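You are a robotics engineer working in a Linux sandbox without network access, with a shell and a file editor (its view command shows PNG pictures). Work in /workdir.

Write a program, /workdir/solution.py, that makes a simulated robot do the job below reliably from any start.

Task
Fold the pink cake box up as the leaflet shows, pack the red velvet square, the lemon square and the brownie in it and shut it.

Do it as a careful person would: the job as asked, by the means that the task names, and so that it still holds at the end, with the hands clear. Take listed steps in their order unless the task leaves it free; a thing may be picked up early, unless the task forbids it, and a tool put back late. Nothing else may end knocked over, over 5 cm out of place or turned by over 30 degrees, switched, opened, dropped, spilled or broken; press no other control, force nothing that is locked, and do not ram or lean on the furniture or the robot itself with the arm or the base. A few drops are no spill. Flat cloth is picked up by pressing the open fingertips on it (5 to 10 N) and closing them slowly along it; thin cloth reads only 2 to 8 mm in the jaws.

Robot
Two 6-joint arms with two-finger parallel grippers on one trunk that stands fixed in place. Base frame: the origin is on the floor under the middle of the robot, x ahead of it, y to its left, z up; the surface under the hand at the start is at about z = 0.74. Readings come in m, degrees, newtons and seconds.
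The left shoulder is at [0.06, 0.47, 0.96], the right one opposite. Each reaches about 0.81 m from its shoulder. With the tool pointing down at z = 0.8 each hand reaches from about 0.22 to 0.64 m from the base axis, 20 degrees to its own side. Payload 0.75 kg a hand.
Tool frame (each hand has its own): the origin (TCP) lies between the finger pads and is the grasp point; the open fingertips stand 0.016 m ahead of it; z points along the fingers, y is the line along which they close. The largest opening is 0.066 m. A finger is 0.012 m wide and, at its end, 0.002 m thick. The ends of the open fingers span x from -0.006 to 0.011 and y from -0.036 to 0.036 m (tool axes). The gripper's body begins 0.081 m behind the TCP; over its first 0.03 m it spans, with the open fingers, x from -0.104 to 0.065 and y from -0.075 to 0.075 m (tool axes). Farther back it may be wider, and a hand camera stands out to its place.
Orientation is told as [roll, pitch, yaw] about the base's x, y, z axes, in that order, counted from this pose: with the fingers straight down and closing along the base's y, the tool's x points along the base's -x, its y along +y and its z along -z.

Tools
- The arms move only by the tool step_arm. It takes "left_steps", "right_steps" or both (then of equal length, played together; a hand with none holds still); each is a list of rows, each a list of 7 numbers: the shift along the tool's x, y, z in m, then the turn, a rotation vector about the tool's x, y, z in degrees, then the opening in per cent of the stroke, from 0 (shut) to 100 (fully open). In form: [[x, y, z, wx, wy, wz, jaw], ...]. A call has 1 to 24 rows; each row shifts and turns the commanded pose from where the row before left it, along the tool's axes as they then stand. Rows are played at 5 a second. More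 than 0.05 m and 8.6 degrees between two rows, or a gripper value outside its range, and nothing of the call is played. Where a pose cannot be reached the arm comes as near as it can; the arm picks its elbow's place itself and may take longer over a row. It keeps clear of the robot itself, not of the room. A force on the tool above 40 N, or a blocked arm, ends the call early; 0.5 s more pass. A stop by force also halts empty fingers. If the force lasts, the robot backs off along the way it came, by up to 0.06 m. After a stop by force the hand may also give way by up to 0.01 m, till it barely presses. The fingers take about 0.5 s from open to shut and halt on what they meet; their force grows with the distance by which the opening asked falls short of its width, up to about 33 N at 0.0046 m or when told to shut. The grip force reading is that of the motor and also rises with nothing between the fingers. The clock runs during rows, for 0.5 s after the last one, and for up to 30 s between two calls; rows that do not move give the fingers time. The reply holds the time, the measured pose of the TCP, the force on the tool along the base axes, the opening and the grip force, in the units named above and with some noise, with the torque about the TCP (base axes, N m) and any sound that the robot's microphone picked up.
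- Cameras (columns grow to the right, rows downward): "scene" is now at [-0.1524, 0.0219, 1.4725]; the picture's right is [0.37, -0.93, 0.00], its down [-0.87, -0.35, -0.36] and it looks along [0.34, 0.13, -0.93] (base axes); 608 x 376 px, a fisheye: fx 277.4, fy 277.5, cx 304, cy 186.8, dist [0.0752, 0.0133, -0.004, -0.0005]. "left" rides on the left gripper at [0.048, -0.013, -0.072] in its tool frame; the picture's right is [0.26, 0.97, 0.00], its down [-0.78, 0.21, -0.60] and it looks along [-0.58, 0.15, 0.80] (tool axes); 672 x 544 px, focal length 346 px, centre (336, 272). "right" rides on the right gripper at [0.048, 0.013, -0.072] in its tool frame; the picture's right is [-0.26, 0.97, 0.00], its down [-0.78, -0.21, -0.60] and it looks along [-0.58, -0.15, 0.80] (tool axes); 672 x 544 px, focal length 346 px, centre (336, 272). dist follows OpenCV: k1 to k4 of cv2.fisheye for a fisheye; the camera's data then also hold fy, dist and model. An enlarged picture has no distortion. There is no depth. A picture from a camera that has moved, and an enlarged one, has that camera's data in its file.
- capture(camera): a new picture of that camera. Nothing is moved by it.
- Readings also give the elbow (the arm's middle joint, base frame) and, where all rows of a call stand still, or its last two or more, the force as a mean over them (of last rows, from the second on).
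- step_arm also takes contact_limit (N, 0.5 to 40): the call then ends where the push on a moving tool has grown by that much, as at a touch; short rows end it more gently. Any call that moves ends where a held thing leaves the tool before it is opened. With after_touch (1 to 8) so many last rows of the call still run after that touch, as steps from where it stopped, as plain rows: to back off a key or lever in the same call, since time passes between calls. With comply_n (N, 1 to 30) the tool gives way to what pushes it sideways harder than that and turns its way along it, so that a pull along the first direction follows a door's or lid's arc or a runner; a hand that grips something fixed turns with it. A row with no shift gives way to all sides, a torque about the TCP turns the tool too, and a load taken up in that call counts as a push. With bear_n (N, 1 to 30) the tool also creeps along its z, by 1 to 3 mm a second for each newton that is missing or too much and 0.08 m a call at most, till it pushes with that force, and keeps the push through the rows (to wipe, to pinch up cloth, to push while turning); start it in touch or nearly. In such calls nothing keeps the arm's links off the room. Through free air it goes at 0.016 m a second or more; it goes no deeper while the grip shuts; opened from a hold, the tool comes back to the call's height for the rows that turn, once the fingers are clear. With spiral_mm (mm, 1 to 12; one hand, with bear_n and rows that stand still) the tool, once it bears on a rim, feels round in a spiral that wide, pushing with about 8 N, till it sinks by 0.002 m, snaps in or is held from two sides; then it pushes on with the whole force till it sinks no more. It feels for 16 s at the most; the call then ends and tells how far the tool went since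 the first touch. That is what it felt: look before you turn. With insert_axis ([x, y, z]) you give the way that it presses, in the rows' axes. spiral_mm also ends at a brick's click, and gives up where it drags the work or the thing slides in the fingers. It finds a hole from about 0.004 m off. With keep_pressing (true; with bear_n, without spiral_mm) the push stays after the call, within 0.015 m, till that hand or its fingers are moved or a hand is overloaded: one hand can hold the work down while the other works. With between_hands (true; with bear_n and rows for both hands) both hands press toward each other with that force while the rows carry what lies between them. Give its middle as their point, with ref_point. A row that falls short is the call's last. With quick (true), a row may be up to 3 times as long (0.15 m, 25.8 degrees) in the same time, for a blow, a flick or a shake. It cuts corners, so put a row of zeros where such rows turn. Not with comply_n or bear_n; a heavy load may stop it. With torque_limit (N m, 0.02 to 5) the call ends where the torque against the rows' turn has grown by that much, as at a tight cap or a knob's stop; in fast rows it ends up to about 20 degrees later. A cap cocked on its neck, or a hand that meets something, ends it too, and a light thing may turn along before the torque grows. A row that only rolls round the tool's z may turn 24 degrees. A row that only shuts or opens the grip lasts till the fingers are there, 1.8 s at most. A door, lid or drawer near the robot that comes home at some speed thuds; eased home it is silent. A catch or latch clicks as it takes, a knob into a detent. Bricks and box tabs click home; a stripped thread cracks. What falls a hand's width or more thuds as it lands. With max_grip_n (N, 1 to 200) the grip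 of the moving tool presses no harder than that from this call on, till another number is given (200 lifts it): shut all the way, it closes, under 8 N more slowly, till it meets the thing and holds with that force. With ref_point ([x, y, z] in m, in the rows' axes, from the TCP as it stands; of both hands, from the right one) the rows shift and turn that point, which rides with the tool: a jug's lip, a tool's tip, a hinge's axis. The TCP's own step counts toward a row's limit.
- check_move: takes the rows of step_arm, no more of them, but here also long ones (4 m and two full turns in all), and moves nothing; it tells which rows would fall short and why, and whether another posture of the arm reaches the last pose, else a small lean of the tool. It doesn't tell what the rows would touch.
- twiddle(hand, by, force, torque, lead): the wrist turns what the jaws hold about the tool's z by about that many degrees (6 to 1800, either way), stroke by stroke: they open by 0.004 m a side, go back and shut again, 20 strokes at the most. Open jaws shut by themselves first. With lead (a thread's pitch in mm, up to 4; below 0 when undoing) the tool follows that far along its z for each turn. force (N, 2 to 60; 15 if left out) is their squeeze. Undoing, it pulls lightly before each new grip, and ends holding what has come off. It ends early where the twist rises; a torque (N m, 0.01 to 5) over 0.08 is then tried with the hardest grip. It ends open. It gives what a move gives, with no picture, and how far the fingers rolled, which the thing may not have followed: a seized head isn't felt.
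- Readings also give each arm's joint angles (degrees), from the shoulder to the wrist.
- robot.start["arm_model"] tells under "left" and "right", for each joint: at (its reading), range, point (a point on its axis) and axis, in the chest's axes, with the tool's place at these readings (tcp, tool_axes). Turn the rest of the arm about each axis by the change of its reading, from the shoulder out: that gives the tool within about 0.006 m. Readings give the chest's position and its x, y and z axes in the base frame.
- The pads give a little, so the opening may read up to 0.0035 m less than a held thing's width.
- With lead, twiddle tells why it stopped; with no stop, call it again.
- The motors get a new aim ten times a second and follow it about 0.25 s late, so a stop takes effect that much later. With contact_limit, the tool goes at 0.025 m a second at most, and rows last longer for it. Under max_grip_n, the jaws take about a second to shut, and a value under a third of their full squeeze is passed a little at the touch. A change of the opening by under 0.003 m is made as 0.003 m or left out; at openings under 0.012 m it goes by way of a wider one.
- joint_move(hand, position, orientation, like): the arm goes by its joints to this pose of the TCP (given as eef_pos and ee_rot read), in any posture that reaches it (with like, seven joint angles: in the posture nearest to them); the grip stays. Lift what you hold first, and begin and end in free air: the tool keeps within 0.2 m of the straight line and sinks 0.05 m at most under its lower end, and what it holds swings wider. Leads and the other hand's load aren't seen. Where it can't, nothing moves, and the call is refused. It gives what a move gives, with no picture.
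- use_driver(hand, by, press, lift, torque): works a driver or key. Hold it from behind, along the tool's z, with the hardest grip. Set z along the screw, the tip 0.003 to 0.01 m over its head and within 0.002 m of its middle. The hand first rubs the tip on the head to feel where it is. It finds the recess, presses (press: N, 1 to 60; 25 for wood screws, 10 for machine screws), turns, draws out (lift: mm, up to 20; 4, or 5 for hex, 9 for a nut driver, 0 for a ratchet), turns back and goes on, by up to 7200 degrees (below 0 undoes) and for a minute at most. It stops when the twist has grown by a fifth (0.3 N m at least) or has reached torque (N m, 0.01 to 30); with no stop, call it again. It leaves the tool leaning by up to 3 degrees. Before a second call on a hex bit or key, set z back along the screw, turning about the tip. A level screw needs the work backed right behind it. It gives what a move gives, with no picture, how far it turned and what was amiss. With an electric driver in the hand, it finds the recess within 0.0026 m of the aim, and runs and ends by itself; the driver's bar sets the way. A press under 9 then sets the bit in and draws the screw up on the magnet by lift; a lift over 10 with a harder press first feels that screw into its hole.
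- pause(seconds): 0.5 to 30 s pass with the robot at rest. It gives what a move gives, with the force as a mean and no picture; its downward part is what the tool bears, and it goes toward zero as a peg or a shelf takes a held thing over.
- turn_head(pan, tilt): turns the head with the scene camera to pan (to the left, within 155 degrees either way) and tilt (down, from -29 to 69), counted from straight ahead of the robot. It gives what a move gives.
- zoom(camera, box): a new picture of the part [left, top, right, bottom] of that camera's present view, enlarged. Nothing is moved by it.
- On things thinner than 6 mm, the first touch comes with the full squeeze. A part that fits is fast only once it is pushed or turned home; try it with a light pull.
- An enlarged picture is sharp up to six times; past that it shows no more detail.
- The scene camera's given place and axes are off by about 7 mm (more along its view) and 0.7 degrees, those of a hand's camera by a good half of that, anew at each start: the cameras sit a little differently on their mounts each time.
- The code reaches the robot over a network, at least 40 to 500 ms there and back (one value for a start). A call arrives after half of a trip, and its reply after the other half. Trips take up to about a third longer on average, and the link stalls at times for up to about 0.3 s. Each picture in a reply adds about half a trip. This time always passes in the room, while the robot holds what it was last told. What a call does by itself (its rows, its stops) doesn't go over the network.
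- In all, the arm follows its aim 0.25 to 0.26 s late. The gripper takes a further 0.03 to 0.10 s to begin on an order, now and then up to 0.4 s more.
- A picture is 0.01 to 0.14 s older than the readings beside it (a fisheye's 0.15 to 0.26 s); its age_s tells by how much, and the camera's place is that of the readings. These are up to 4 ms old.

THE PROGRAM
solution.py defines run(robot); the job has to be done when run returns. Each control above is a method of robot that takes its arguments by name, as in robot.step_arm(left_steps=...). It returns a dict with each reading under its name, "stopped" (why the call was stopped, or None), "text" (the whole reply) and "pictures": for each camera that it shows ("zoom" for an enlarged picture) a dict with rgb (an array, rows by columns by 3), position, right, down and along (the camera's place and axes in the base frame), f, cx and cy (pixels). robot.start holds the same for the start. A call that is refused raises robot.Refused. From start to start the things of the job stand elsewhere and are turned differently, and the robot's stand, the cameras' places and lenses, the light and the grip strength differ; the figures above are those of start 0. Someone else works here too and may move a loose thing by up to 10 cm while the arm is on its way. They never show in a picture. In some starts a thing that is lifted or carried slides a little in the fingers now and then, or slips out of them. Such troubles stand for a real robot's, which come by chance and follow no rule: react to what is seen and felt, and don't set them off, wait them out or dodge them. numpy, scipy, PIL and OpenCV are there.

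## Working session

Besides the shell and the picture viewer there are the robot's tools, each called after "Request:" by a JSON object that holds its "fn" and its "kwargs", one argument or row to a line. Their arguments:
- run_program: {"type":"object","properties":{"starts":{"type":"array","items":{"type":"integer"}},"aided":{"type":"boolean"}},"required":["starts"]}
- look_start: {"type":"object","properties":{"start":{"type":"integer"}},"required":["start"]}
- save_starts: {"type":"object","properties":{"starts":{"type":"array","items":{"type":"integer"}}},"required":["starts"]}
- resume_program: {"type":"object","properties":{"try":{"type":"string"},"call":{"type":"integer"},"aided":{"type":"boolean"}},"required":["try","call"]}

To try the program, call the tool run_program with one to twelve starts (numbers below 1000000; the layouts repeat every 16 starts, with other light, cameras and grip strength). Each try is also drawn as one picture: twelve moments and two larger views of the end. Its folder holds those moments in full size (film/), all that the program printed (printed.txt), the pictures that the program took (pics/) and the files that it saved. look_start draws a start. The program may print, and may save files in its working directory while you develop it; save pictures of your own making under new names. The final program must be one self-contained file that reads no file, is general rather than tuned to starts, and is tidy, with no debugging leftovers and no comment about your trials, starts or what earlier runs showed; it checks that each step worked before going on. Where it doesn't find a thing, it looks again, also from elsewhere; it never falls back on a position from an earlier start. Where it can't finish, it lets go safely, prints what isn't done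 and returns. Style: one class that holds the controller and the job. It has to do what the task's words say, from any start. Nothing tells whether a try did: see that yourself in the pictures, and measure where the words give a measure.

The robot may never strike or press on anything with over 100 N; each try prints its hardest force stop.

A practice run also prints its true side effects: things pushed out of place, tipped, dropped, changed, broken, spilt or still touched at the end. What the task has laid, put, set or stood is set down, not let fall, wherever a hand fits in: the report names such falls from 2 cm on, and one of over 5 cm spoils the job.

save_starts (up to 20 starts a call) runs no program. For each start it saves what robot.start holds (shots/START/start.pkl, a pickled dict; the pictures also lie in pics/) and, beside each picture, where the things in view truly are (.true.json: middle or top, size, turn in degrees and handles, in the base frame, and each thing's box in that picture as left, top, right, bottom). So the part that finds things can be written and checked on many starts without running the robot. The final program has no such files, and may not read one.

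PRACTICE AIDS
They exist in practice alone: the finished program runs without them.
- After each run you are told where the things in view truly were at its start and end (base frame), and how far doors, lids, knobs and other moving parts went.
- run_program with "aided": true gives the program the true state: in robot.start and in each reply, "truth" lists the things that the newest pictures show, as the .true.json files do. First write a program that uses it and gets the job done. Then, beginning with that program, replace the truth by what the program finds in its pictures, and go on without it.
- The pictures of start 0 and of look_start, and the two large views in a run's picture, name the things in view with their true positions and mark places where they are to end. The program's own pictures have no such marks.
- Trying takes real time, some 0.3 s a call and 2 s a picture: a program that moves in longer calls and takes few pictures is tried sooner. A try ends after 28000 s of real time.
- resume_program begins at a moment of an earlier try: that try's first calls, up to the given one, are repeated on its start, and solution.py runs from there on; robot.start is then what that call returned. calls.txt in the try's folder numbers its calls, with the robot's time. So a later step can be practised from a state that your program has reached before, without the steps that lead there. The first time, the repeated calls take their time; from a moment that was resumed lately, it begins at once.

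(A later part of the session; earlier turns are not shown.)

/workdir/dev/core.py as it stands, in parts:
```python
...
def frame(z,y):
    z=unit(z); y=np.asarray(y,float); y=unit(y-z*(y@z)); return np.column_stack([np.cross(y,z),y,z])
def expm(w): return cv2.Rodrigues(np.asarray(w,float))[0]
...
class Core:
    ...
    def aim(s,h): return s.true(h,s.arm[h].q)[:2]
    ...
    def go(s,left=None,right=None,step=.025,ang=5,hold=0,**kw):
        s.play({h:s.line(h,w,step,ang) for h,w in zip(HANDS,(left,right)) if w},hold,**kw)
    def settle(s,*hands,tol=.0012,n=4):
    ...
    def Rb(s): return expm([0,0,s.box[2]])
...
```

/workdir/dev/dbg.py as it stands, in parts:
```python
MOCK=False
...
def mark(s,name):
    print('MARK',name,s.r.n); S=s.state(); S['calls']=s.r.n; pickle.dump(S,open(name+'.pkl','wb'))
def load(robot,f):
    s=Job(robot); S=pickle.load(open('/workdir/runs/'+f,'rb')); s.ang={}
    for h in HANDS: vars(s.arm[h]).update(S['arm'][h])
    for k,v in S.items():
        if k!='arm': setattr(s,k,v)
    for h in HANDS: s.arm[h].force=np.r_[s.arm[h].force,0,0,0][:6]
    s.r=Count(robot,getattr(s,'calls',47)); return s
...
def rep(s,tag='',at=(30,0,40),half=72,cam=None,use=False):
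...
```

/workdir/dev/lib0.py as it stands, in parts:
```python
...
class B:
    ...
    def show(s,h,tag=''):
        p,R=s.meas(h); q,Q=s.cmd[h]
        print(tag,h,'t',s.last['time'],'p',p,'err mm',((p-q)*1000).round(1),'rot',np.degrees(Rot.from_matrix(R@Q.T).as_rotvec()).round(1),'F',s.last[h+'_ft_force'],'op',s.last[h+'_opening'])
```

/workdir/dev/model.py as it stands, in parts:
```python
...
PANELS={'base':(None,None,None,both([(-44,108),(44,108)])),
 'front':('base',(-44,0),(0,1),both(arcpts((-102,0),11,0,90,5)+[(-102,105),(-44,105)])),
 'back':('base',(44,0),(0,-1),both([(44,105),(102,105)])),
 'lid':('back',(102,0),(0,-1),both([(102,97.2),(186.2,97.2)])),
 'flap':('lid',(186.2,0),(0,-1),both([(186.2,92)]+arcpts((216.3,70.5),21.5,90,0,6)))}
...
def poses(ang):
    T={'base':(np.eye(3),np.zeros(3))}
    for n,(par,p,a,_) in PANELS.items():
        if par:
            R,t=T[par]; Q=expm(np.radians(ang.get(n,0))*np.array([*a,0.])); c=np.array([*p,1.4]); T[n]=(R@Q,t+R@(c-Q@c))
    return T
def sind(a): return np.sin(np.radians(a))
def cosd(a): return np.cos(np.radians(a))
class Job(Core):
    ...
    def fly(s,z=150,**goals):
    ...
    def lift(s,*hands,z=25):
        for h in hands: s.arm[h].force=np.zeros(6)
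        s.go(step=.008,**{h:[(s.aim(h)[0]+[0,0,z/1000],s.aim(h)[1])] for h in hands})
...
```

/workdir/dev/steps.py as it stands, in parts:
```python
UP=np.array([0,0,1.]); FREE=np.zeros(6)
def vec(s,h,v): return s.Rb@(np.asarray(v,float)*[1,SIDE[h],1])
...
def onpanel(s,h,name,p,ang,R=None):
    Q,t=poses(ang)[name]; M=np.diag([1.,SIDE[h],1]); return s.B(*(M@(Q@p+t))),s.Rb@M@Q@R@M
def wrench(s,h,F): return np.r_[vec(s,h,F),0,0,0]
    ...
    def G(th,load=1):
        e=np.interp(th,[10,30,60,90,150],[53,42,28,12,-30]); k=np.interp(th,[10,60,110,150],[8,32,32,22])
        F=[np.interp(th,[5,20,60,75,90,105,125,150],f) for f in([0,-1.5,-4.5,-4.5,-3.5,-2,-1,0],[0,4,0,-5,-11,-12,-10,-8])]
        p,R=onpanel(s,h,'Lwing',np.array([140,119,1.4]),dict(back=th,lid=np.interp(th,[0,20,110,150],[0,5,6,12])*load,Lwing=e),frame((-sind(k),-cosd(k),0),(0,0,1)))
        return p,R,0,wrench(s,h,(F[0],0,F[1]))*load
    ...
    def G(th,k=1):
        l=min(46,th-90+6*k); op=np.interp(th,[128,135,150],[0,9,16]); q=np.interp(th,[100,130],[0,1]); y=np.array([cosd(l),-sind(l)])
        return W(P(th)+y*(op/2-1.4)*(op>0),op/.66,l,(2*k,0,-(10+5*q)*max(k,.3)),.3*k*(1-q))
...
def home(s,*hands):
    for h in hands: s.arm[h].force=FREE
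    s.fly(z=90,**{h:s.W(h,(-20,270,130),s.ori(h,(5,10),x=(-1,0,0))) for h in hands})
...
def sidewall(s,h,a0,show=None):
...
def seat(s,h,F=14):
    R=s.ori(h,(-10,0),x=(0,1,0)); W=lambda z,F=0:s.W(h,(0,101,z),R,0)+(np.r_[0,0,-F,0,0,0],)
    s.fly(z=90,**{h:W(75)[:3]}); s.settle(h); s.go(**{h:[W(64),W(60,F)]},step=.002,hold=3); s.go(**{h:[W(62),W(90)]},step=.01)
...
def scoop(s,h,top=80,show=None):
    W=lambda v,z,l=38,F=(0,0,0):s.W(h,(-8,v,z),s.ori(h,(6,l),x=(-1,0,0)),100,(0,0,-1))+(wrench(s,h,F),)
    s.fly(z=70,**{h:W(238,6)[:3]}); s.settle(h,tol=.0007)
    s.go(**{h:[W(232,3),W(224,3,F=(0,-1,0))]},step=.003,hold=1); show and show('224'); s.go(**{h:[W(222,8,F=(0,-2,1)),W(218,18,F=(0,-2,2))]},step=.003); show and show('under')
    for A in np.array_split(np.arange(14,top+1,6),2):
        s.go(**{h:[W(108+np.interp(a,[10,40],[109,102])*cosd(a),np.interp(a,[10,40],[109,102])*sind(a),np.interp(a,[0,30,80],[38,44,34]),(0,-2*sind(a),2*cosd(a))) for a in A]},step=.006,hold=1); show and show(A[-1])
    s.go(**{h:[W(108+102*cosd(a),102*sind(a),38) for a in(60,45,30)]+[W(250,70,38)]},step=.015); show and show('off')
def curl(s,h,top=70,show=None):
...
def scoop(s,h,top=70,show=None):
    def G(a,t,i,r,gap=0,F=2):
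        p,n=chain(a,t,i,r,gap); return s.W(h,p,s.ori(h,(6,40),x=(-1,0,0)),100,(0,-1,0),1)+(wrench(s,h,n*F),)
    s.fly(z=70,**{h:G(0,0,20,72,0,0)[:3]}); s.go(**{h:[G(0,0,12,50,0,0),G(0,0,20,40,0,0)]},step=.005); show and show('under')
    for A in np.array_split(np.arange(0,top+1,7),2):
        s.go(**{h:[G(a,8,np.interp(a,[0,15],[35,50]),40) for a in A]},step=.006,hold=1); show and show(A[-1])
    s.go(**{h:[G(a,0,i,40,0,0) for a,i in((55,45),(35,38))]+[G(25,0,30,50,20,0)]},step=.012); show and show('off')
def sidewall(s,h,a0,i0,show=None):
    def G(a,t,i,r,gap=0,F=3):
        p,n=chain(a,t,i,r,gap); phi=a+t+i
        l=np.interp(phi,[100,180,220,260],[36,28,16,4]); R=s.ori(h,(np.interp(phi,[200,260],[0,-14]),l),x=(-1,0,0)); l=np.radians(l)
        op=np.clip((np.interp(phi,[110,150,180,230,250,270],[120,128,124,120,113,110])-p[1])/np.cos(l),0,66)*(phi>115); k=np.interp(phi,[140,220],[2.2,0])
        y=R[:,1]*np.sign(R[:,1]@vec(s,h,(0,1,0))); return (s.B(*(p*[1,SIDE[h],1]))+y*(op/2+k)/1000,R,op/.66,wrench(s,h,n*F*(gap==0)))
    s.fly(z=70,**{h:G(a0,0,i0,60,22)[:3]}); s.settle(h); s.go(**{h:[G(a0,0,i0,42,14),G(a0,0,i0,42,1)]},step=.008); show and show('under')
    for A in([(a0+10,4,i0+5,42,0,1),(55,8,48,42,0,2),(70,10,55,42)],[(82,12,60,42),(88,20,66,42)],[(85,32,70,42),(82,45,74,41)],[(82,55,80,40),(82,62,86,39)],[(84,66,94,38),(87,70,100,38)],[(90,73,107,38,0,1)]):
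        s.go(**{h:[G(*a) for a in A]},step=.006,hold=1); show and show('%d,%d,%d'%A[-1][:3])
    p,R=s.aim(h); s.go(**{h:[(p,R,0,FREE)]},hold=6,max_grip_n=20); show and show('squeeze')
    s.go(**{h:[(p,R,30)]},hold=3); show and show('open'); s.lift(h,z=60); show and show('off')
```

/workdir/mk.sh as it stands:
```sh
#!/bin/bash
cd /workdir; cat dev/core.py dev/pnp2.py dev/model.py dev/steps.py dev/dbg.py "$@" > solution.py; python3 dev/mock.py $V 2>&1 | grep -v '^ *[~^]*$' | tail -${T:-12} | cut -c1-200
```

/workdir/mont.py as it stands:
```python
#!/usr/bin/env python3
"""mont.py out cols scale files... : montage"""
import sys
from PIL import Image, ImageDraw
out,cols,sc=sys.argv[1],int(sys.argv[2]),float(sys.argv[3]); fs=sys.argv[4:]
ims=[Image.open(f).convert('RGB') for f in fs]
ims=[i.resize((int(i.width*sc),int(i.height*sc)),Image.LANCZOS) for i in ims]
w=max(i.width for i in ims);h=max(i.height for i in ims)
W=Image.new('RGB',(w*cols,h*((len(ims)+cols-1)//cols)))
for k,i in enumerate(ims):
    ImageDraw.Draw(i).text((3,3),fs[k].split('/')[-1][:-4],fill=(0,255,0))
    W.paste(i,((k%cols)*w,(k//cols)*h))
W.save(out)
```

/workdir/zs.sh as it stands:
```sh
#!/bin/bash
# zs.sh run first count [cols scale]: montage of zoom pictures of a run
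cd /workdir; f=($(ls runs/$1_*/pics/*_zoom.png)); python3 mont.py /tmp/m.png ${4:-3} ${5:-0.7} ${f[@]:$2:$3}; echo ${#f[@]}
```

View /tmp/m.png

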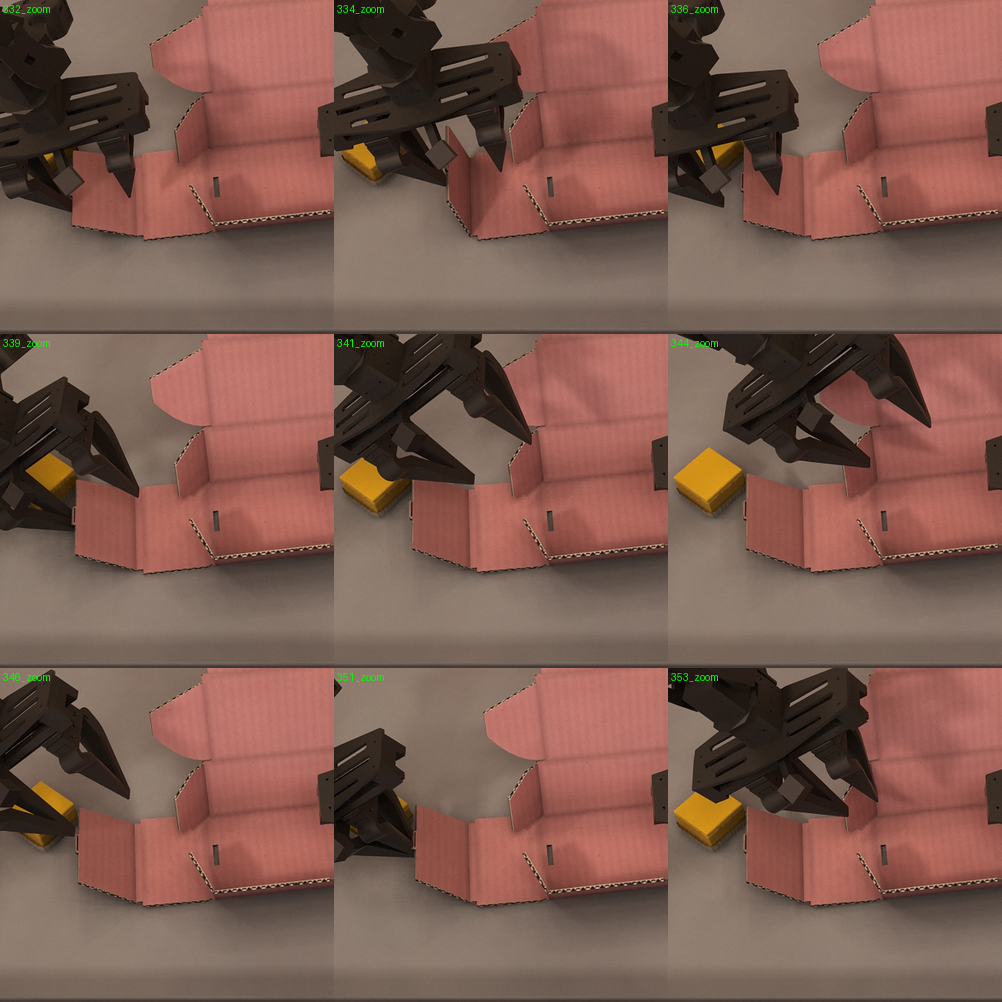

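```bash
cd /workdir; python3 - <<'E'
p='dev/steps.py'; t=open(p).read()
t=t.replace("s.go(**{h:[G(0,0,12,50,0,0),G(0,0,20,40,0,0)]},step=.005)","s.go(**{h:[G(0,0,12,45,0,0),G(0,0,30,22,0,0)]},step=.005)")
t=t.replace("G(a,8,np.interp(a,[0,15],[35,50]),40)","G(a,6,np.interp(a,[0,15],[42,48]),20)").replace("G(a,0,i,40,0,0) for a,i in((55,45),(35,38))]+[G(25,0,30,50,20,0)]","G(a,0,i,20,0,0) for a,i in((55,42),(35,38))]+[G(25,0,30,30,12,0),G(25,0,30,50,25,0)]")
t=t.replace("G(a0,0,i0,60,22)[:3]}); s.settle(h); s.go(**{h:[G(a0,0,i0,42,14),G(a0,0,i0,42,1)]}","G(a0,0,i0,45,25)[:3]}); s.go(**{h:[G(a0,0,i0,22,12),G(a0,0,i0,20,1)]}")
t=t.replace("[(a0+10,4,i0+5,42,0,1),(55,8,48,42,0,2),(70,10,55,42)],[(82,12,60,42),(88,20,66,42)],[(85,32,70,42),(82,45,74,41)]","[(a0+10,2,i0+3,20,0,1),(55,4,45,20,0,2),(70,6,48,20),(86,8,52,20)],[(86,10,58,30),(86,14,66,42)],[(84,28,72,42),(82,43,76,41)]")
open(p,'w').write(t)
E
cat > dev/e25.py <<'E'
def run(robot):
    s=load(robot,'042_start7/a.pkl'); sh=lambda t:rep(s,t,at=(0,130,40),half=45); h,o='left','right'
    scoop(s,h,show=sh); mark(s,'b'); assert MOCK or s.ang["Louter"]>20
    sidewall(s,h,*((28,38) if MOCK else (s.ang['Louter'],s.ang['Linner'])),show=sh); mark(s,'d')
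    s.lift(o,z=100); home(s,o); seat(s,h); home(s,h); rep(s,h,use=True); mark(s,'c')
E
./mk.sh dev/e25.py
```

```text
mock ok 23 calls
```

Request:
{"fn": "resume_program", "kwargs": {
  "try": "042_start7",
  "call": 284,
  "aided": true
}}

```text
start 7: the program crashed; ended at 478 s after 10 calls; force stops 0; side effects: cake box is still touched; picture: runs/043_start7/film.png
truly, at the start (base frame, m): pink cake box middle [0.347, -0.011, 0.741], turned -82.0 degrees; red velvet square middle [0.338, 0.334, 0.755], turned 145.0 degrees; pink cake box inside top [0.351, -0.011, 0.743], turned -82.0 degrees; lemon square middle [0.418, 0.264, 0.754], turned 124.0 degrees; brownie middle [0.433, -0.307, 0.752], turned -84.0 degrees; pink cake box front wall middle [0.275, -0.021, 0.741], turned to -0.0 degrees (shut 90.0, open 0.0); pink cake box right front ear middle [0.294, -0.144, 0.741], turned to -0.0 degrees (shut 90.0, open 0.0); pink cake box right outer wall middle [0.367, -0.147, 0.741], turned to -0.0 degrees (shut 90.0, open 0.0); pink cake box right wall top middle [0.371, -0.179, 0.741], turned to -0.0 degrees (shut 90.0, open 0.0); pink cake box back wall middle [0.42, -0.001, 0.741], turned to -0.0 degrees (shut 90.0, open 0.0); pink cake box right back ear middle [0.436, -0.124, 0.741], turned to 0.0 degrees (shut 90.0, open 0.0); pink cake box left front ear middle [0.259, 0.101, 0.741], turned to -0.0 degrees (shut 90.0, open 0.0); pink cake box right inner wall middle [0.376, -0.211, 0.741], turned to 0.0 degrees (shut 90.0, open 0.0); pink cake box left outer wall middle [0.328, 0.125, 0.741], turned to -0.0 degrees (shut 90.0, open 0.0); pink cake box left back ear middle [0.401, 0.121, 0.741], turned to 0.0 degrees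 (shut 90.0, open 0.0); pink cake box lid middle [0.491, 0.009, 0.741], turned to -0.0 degrees (shut 90.0, open 0.0)
truly, at the end (base frame, m): pink cake box middle [0.38, -0.013, 0.741], turned -83.0 degrees; red velvet square middle [0.338, 0.334, 0.755], turned 145.0 degrees; pink cake box inside top [0.384, -0.013, 0.743], turned -83.0 degrees; lemon square middle [0.403, 0.244, 0.754], turned 143.0 degrees; brownie middle [0.433, -0.307, 0.752], turned -84.0 degrees; pink cake box right inner wall middle [0.393, -0.114, 0.771], turned to 87.9 degrees (shut 90.0, open 0.0); pink cake box left inner wall middle [0.356, 0.169, 0.783], turned to 47.2 degrees (shut 90.0, open 0.0); pink cake box right wall top middle [0.393, -0.118, 0.799], turned to 91.4 degrees (shut 90.0, open 0.0); pink cake box front wall middle [0.323, -0.02, 0.767], turned to 63.5 degrees (shut 90.0, open 0.0); pink cake box left wall top middle [0.358, 0.153, 0.757], turned to 1.4 degrees (shut 90.0, open 0.0); pink cake box back wall middle [0.433, -0.006, 0.769], turned to 69.5 degrees (shut 90.0, open 0.0); pink cake box left outer wall middle [0.362, 0.122, 0.749], turned to 14.3 degrees (shut 90.0, open 0.0); pink cake box left back ear middle [0.405, 0.109, 0.772], turned to 47.0 degrees (shut 90.0, open 0.0); pink cake box left lid wing middle [0.437, 0.112, 0.837], turned to 16.1 degrees (shut 90.0, open 0.0); pink cake box left front ear middle [0.325, 0.094, 0.774], turned to 64.8 degrees (shut 90.0, open 0.0); pink cake box right lid wing middle [0.471, -0.12, 0.836], turned to 3.0 degrees (shut 90.0, open 0.0)
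truly, parts that move: pink cake box front wall turns from 90 (shut) to 0 (open) degrees: -0 at the start, -0 to 63.5 on the way, 63.5 at the end; pink cake box right front ear turns from 90 (shut) to 0 (open) degrees: -0 at the start, -0 to 89.6 on the way, 88.9 at the end; pink cake box right outer wall turns from 90 (shut) to 0 (open) degrees: -0 at the start, -0 to 90.1 on the way, 89.1 at the end; pink cake box right wall top turns from 90 (shut) to 0 (open) degrees: -0 at the start, -0 to 91.4 on the way, 91.4 at the end; pink cake box back wall turns from 90 (shut) to 0 (open) degrees: -0 at the start, -0 to 69.5 on the way, 69.5 at the end; pink cake box right back ear turns from 90 (shut) to 0 (open) degrees: 0 at the start, 0 to 89.6 on the way, 88.9 at the end; pink cake box left front ear turns from 90 (shut) to 0 (open) degrees: -0 at the start, -0 to 64.8 on the way, 64.8 at the end; pink cake box right inner wall turns from 90 (shut) to 0 (open) degrees: 0 at the start, 0 to 108.8 on the way, 87.9 at the end
under | front64 back69 Lfear65 Lbear47 Linner37 Rfear89 Rbear89 Router89 Rtop91 Rinner88 | d 0.2 -0.9 0.3 tilt 0 | l0,1,0 F-9,7,5 r-1,-1,1 F-1,-4,26
35 | Lwing16 Louter25 Ltop9 Linner68 | d 0.4 -0.8 0.3 tilt 0 | l-1,-3,2 F-1,2,-7 r-1,-1,1 F-2,-5,26
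70 | Lbear58 Linner89 | d 0.3 -0.7 0.4 tilt 0 | l-2,0,-1 F-8,9,2 r-1,-1,1 F-1,-5,27
off | Lbear47 Louter14 Ltop1 Linner47 | d 0.4 -0.6 0.3 tilt 0 | l2,1,0 F10,-6,-7 r-1,-1,1 F-1,-5,26
MARK b 294
Traceback (most recent call last):
  File "solution.py", line 475, in run
    scoop(s,h,show=sh); mark(s,'b'); assert MOCK or s.ang["Louter"]>20
                                            ^^^^^^^^^^^^^^^^^^^^^^^^^^
AssertionError
```

```bash
cd /workdir; ./zs.sh 043 1 3 3 0.7
```

```text
5
```

View /tmp/m.png

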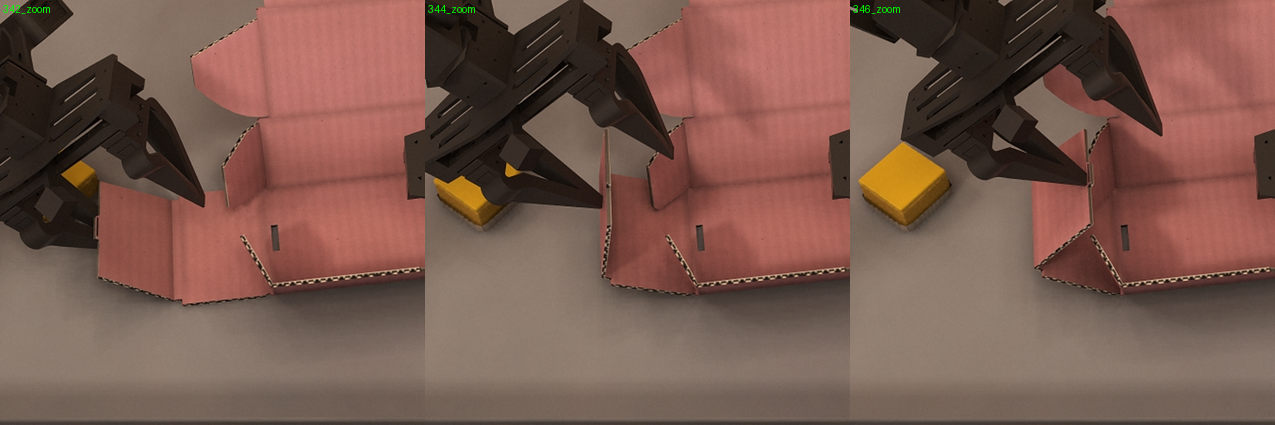

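```bash
cd /workdir
python3 - <<'E'
p='dev/steps.py'; t=open(p).read()
a=t.rindex("    s.fly(z=70,**{h:G(a0,0,i0,45,25)"); 
t=t[:a]+"""    s.fly(z=70,**{h:G(a0,0,i0,68,14)[:3]}); s.go(**{h:[G(a0,0,i0,42,12),G(a0,0,i0,42,1)]},step=.008)
    for A in([(a0+10,4,i0+3,42,0,1),(55,6,18,40,0,2),(70,8,20,40),(88,10,22,40)],[(90,22,32,42),(90,35,35,43),(86,50,40,44)],[(82,62,45,45),(80,72,52,46)],[(80,78,60,47),(84,82,68,48)],[(88,85,78,49,0,1)]):
        s.go(**{h:[G(*a) for a in A]},step=.006,hold=1); show and show('%d,%d,%d'%A[-1][:3])
    s.go(**{h:[G(90,85,95,49,0,0)[:2]+(0,FREE)]},step=.003,hold=6,max_grip_n=200); show and show('squeeze %.4f %.0f'%(s.last[h+'_opening'],s.last[h+'_grip_force']))
    p,R=s.aim(h); s.go(**{h:[(p,R,30)]},hold=3); show and show('open'); s.lift(h,z=70); show and show('off')
"""
open(p,'w').write(t)
E
cat > dev/e25.py <<'E'
def run(robot):
    s=load(robot,'040_start7/a.pkl'); sh=lambda t:rep(s,t,at=(0,100,40),half=42); h,o='left','right'
    sidewall(s,h,31,12,show=sh); mark(s,'d')
    s.lift(o,z=100); home(s,o); seat(s,h); home(s,h); rep(s,h,use=True); mark(s,'c')
E
./mk.sh dev/e25.py
```

```text
mock ok 17 calls
CLEAR hands 15 mm @ go:96 < sidewall:399 < run:475
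CLEAR left body-flap 1 mm @ go:96 < sidewall:399 < run:475
CLEAR left body-flap 4 mm @ go:96 < sidewall:400 < run:475
CLEAR left body-flap 7 mm @ go:96 < sidewall:401 < run:475
```

Request:
{"fn": "resume_program", "kwargs": {
  "try": "040_start7",
  "call": 295,
  "aided": true
}}

```text
start 7: the program ran to its end; ended at 531 s after 28 calls; force stops 0; side effects: none; picture: runs/044_start7/film.png
truly, at the start (base frame, m): pink cake box middle [0.347, -0.011, 0.741], turned -82.0 degrees; red velvet square middle [0.338, 0.334, 0.755], turned 145.0 degrees; pink cake box inside top [0.351, -0.011, 0.743], turned -82.0 degrees; lemon square middle [0.418, 0.264, 0.754], turned 124.0 degrees; brownie middle [0.433, -0.307, 0.752], turned -84.0 degrees; pink cake box front wall middle [0.275, -0.021, 0.741], turned to -0.0 degrees (shut 90.0, open 0.0); pink cake box right front ear middle [0.294, -0.144, 0.741], turned to -0.0 degrees (shut 90.0, open 0.0); pink cake box right outer wall middle [0.367, -0.147, 0.741], turned to -0.0 degrees (shut 90.0, open 0.0); pink cake box right wall top middle [0.371, -0.179, 0.741], turned to -0.0 degrees (shut 90.0, open 0.0); pink cake box back wall middle [0.42, -0.001, 0.741], turned to -0.0 degrees (shut 90.0, open 0.0); pink cake box right back ear middle [0.436, -0.124, 0.741], turned to 0.0 degrees (shut 90.0, open 0.0); pink cake box left front ear middle [0.259, 0.101, 0.741], turned to -0.0 degrees (shut 90.0, open 0.0); pink cake box right inner wall middle [0.376, -0.211, 0.741], turned to 0.0 degrees (shut 90.0, open 0.0); pink cake box left outer wall middle [0.328, 0.125, 0.741], turned to -0.0 degrees (shut 90.0, open 0.0); pink cake box left back ear middle [0.401, 0.121, 0.741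], turned to 0.0 degrees (shut 90.0, open 0.0); pink cake box lid middle [0.491, 0.009, 0.741], turned to -0.0 degrees (shut 90.0, open 0.0)
truly, at the end (base frame, m): pink cake box middle [0.385, -0.02, 0.741], turned -81.0 degrees; red velvet square middle [0.338, 0.334, 0.755], turned 145.0 degrees; pink cake box inside top [0.389, -0.02, 0.743], turned -81.0 degrees; lemon square middle [0.399, 0.245, 0.754], turned 142.0 degrees; brownie middle [0.433, -0.307, 0.752], turned -84.0 degrees; pink cake box left lid wing middle [0.44, 0.106, 0.837], turned to 16.1 degrees (shut 90.0, open 0.0); pink cake box left wall top middle [0.37, 0.084, 0.799], turned to 94.6 degrees (shut 90.0, open 0.0); pink cake box right wall top middle [0.401, -0.125, 0.799], turned to 91.0 degrees (shut 90.0, open 0.0); pink cake box right lid wing middle [0.479, -0.125, 0.836], turned to 3.0 degrees (shut 90.0, open 0.0); pink cake box left outer wall middle [0.369, 0.087, 0.771], turned to 89.1 degrees (shut 90.0, open 0.0); pink cake box left front ear middle [0.331, 0.078, 0.774], turned to 88.9 degrees (shut 90.0, open 0.0); pink cake box right outer wall middle [0.402, -0.128, 0.771], turned to 89.1 degrees (shut 90.0, open 0.0); pink cake box right front ear middle [0.362, -0.13, 0.774], turned to 88.9 degrees (shut 90.0, open 0.0); pink cake box left inner wall middle [0.37, 0.08, 0.771], turned to 84.6 degrees (shut 90.0, open 0.0); pink cake box left back ear middle [0.405, 0.089, 0.774], turned to 88.9 degrees (shut 90.0, open 0.0); pink cake box right inner wall middle [0.401, -0.121, 0.771], turned to 88.3 degrees (shut 90.0, open 0.0)
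truly, parts that move: pink cake box front wall turns from 90 (shut) to 0 (open) degrees: -0 at the start, -0 to 63.5 on the way, 63.5 at the end; pink cake box right front ear turns from 90 (shut) to 0 (open) degrees: -0 at the start, -0 to 88.9 on the way, 88.9 at the end; pink cake box right outer wall turns from 90 (shut) to 0 (open) degrees: -0 at the start, -0 to 89.1 on the way, 89.1 at the end; pink cake box right wall top turns from 90 (shut) to 0 (open) degrees: -0 at the start, -0 to 91 on the way, 91 at the end; pink cake box back wall turns from 90 (shut) to 0 (open) degrees: -0 at the start, -0 to 69.5 on the way, 69.5 at the end; pink cake box right back ear turns from 90 (shut) to 0 (open) degrees: 0 at the start, 0 to 88.9 on the way, 88.9 at the end; pink cake box left front ear turns from 90 (shut) to 0 (open) degrees: -0 at the start, -0 to 89.2 on the way, 88.9 at the end; pink cake box right inner wall turns from 90 (shut) to 0 (open) degrees: 0 at the start, 0 to 88.3 on the way, 88.3 at the end
88,10,22 | front64 back69 Lbear89 Lwing16 Louter89 Ltop9 Linner22 Rfear89 Rbear89 Router89 Rtop91 Rinner88 | d 0.2 0.4 0.0 tilt 0 | l-3,-3,2 F-9,8,3 r-2,1,1 F-1,-3,24
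86,50,40 | Lfear86 Lbear87 Louter85 Ltop54 Linner37 | d 0.3 0.5 -0.0 tilt 0 | l-2,2,-1 F-8,8,4 r-2,1,1 F0,-3,25
80,72,52 | Lfear84 Lbear85 Louter80 Ltop75 Linner50 | d 0.2 0.5 -0.0 tilt 0 | l0,4,-1 F-10,10,6 r-2,1,1 F0,-2,24
84,82,68 | Lfear88 Lbear88 Louter87 Linner83 | d 0.2 0.5 -0.0 tilt 0 | l2,7,-1 F-9,10,4 r-2,1,1 F-1,-2,25
88,85,78 | Linner87 | d 0.2 0.5 0.0 tilt 0 | l2,2,3 F-7,12,4 r-2,1,1 F-1,-2,25
squeeze 0.0086 25 | Lfear89 Lbear89 Louter90 Ltop71 Linner109 | d 0.4 0.2 0.0 tilt 0 | l3,1,4 F-8,13,7 r-1,0,1 F0,-3,25
open |  | d 0.4 0.3 0.0 tilt 0 | l3,1,4 F0,1,0 r-2,0,1 F-1,-3,25
off |  | d 0.4 0.3 0.0 tilt 0 | l-1,0,-2 F-1,1,-8 r-2,0,1 F0,-2,25
MARK d 314
  HEARD click
left | Ltop95 Linner85 Rwing3 | d 0.6 -0.1 0.0 tilt 0 | l2,-2,1 F12,-8,-1 r-1,0,4 F7,2,-3
MARK c 323
```

```bash
cd /workdir
cat >> dev/steps.py <<'E'
def twist(s,h,name,p,R,stages,depth=25,grip=25,jaw=60,z=150,show=None):
    """pinch a panel at p and carry it through stages (angles, lag, force, moment)"""
    par,_,axis,_=PANELS[name]; p=np.array([*p,1.4]); M=np.diag([1.,SIDE[h],1])
    def G(ang,lag=0,F=(0,0,0),m=0,back=0,jaw=0):
        A=dict(s.ang,**ang); P,Q=onpanel(s,h,name,p-R[:,2]*back,A,R); w=s.Rb@M@poses(A)[name][0]@[*axis,0]*SIDE[h]
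        return P,expm(w*np.radians(lag))@Q,jaw,np.r_[vec(s,h,F),w*m]
    s.fly(z=z,**{h:G({},back=depth+14,jaw=jaw)[:3]}); s.go(**{h:[G({},jaw=jaw)]},step=.01,hold=1); s.settle(h,n=2)
    s.go(**{h:[G({})]},hold=5,max_grip_n=grip); show and show('grip')
    for S in stages:
        s.go(**{h:[G(*a) for a in S]},step=.008,ang=4,hold=1); show and show(str(S[-1][0]))
    p,R=s.aim(h); s.go(**{h:[(p,R,40,FREE)]},hold=2); s.go(**{h:[(p-R[:,2]*(depth+20)/1000,R)]}); show and show('off')
def standfront(s,h,show=None):
    a=s.ang['front']; D=(0,0,-7)
    twist(s,h,'front',(-77,45),frame((cosd(12),-sind(12),0),(0,0,-1)),[[(dict(front=a+5),3,(0,0,-3),.1),(dict(front=80),6,D,.2),(dict(front=92),9,D,.35)],[(dict(front=90),0,(0,0,-3),0)]],show=show)
def standback(s,h,show=None):
    a=s.ang['back']
    twist(s,h,'flap',(216,30),frame((-cosd(25),-sind(25),0),(0,0,1)),[[(dict(back=a+5),0,(-1,0,-2)),(dict(back=82,lid=2),0,(-1.5,0,-7)),(dict(back=92,lid=5),0,(-2,0,-8))],[(dict(back=90,lid=0),0,(0,0,-2))]],z=215,show=show)
def wingroll(s,h,top=140,show=None):
    e=s.ang['LR'[h=='right']+'wing']; s.ang['Lwing'],keep=e,s.ang['Lwing']; D=(0,0,-5); end=.63*(top-15)
    twist(s,h,'Lwing',(150,125),frame((-cosd(22),-sind(22),0),(0,0,1)),[[(dict(Lwing=a),8,D,.15) for a in A] for A in np.array_split(np.linspace(e+10,top,14),2)]+[[(dict(Lwing=a),8*k,(0,0,-2-3*k),.15*k) for k in(.75,.5,.25,0) for a in[end+k*(top-end)]]],z=215,show=show)
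def flaproll(s,h,top=90,show=None):
    D=(1,0,-7); end=.63*(top-15)
    twist(s,h,'flap',(214,20),frame((-cosd(15),-sind(15),0),(0,0,1)),[[(dict(flap=a,lid=3),min(9,a),D,.35*min(1,a/20)) for a in A] for A in np.array_split(np.linspace(6,top,12),2)]+[[(dict(flap=end+k*(top-end)),9*k,(0,0,-2-5*k),.35*k) for k in(.75,.5,.25,0)]],z=215,show=show)
def crimp(s,h,name,a0,at,lean,r=42,flip=1,M=.3,z=215,show=None):
    """fold a lid panel flat: one finger sweeps it round, the other backs the lid"""
    _,c,axis,_=PANELS[name]; axis=np.array([*axis,0.]); out=np.cross(axis,UP); c=np.array([*c,1.4])+np.abs(axis)*at; R=frame(-out*cosd(lean)-np.abs(axis)*sind(lean),(0,0,flip))
    def G(a,gap=0,load=1):
        n=-out*sind(a)+UP*cosd(a); p=c+r*(out*cosd(a)+UP*sind(a))-n*(1.4+gap)-UP*np.interp(a,[60,100],[2.2,0]); rear=np.interp(a,[100,125,165],[-8,-4,0]); op=np.clip(p[2]-rear,0,66)
        P,Q=onpanel(s,h,'lid',p-UP*op/2,s.ang,R); f=poses(s.ang)['lid'][0]@(n*[1,1,a<90])*M*1000/r*load*(gap==0)*min(1,(a-a0)/40); return P,Q,op/.66,wrench(s,h,f)
    s.fly(z=z,**{h:G(a0,22)[:3]}); s.go(**{h:[G(a0,1)]},step=.008); s.settle(h,n=2); show and show('at')
    for A in np.array_split(np.linspace(a0+8,172,12),3):
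        s.go(**{h:[G(a) for a in A]},step=.006,hold=1,max_grip_n=200); show and show('%d'%A[-1])
    p,Q=s.aim(h); s.go(**{h:[(p,Q,0,FREE)]},hold=5); show and show('flat %.4f'%s.last[h+'_opening'])
    s.go(**{h:[G(a,0,0) for a in(160,145,130,115,100)]+[G(95,30)]},step=.008); show and show('off')
E
cat > dev/e26.py <<'E'
def run(robot):
    s=load(robot,'044_start7/c.pkl'); sh=lambda t:rep(s,t,at=(30,0,80),half=70); h,o='left','right'
    def look(**k): home(s,*HANDS); rep(s,'look',use=True); MOCK and s.ang.update(k)
    standfront(s,h,show=sh); look(front=88); mark(s,'a')
    standback(s,o,show=sh); look(back=88); mark(s,'b')
    wingroll(s,h,show=sh); look(Lwing=77); mark(s,'c')
    wingroll(s,o,show=sh); look(Rwing=77); mark(s,'d')
    flaproll(s,h,show=sh); look(flap=48); mark(s,'e')
    if not MOCK: return
    crimp(s,h,'flap',s.ang['flap'],20,15,show=sh); look(flap=105)
    crimp(s,h,'Lwing',s.ang['Lwing'],141,12,r=36,M=.15,show=sh); look()
E
T=30 ./mk.sh dev/e26.py
```

```text
Traceback (most recent call last):
  File "/workdir/dev/mock.py", line 43, in <module>
    try: G['run'](m); print('mock ok',m.n,'calls')
  File "/workdir/solution.py", line 510, in run
    standfront(s,h,show=sh); look(front=88); mark(s,'a')
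  File "/workdir/solution.py", line 415, in standfront
    twist(s,h,'front',(-77,45),frame((cosd(12),-sind(12),0),(0,0,-1)),[[(dict(front=a+5),3,(0,0,-3),.1),(dict(front=80),6,D,.2),(dict(front=92),9,D,.35)],[(dict(front=90),0,(0,0,-3),0)]],show=show)
  File "/workdir/solution.py", line 408, in twist
    s.fly(z=z,**{h:G({},back=depth+14,jaw=jaw)[:3]}); s.go(**{h:[G({},jaw=jaw)]},step=.01,hold=1); s.settle(h,n=2)
  File "/workdir/solution.py", line 238, in fly
    up=s.line(h,[([p[0],p[1],max(top,p[2])],R)],.04,8); P1=np.array([P[0],P[1],max(top,P[2])]); q1=s.solve(h,P1,Q); q0=up[-1][0]
  File "/workdir/solution.py", line 249, in solve
    if best[0]>.003: raise RuntimeError(f'unreachable {h} {best[0]:.3f} {p} {np.degrees(best[1]).round(0)}')
RuntimeError: unreachable left 0.010 [0.2993 0.0245 0.89  ] [  71.   22.   95.  -30.   49. -173.]
```

```bash
cd /workdir && ls && cat mk.sh && wc -l dev/*.py
```

```text
__pycache__
dev
mk.sh
mont.py
pics
runs
shots
solution.py
start0
zs.sh
#!/bin/bash
cd /workdir; cat dev/core.py dev/pnp2.py dev/model.py dev/steps.py dev/dbg.py "$@" > solution.py; python3 dev/mock.py $V 2>&1 | grep -v '^ *[~^]*$' | tail -${T:-12} | cut -c1-200
  164 dev/core.py
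   71 dev/dbg.py
   29 dev/e1.py
   27 dev/e10.py
   12 dev/e11.py
    4 dev/e12.py
    9 dev/e13.py
    9 dev/e13a.py
    9 dev/e14.py
    5 dev/e15.py
    7 dev/e16.py
    5 dev/e17.py
    5 dev/e18.py
    3 dev/e19.py
   26 dev/e2.py
    7 dev/e20.py
    5 dev/e21.py
    7 dev/e22.py
    7 dev/e23.py
    3 dev/e24.py
    4 dev/e25.py
   11 dev/e26.py
   13 dev/e3.py
    8 dev/e4.py
   15 dev/e5.py
   11 dev/e6.py
   14 dev/e7.py
   20 dev/e8.py
   24 dev/e9.py
   27 dev/kin.py
   37 dev/lib0.py
   45 dev/mock.py
   66 dev/model.py
   42 dev/pnp.py
   35 dev/pnp2.py
  170 dev/steps.py
   13 dev/top.py
  969 total
```

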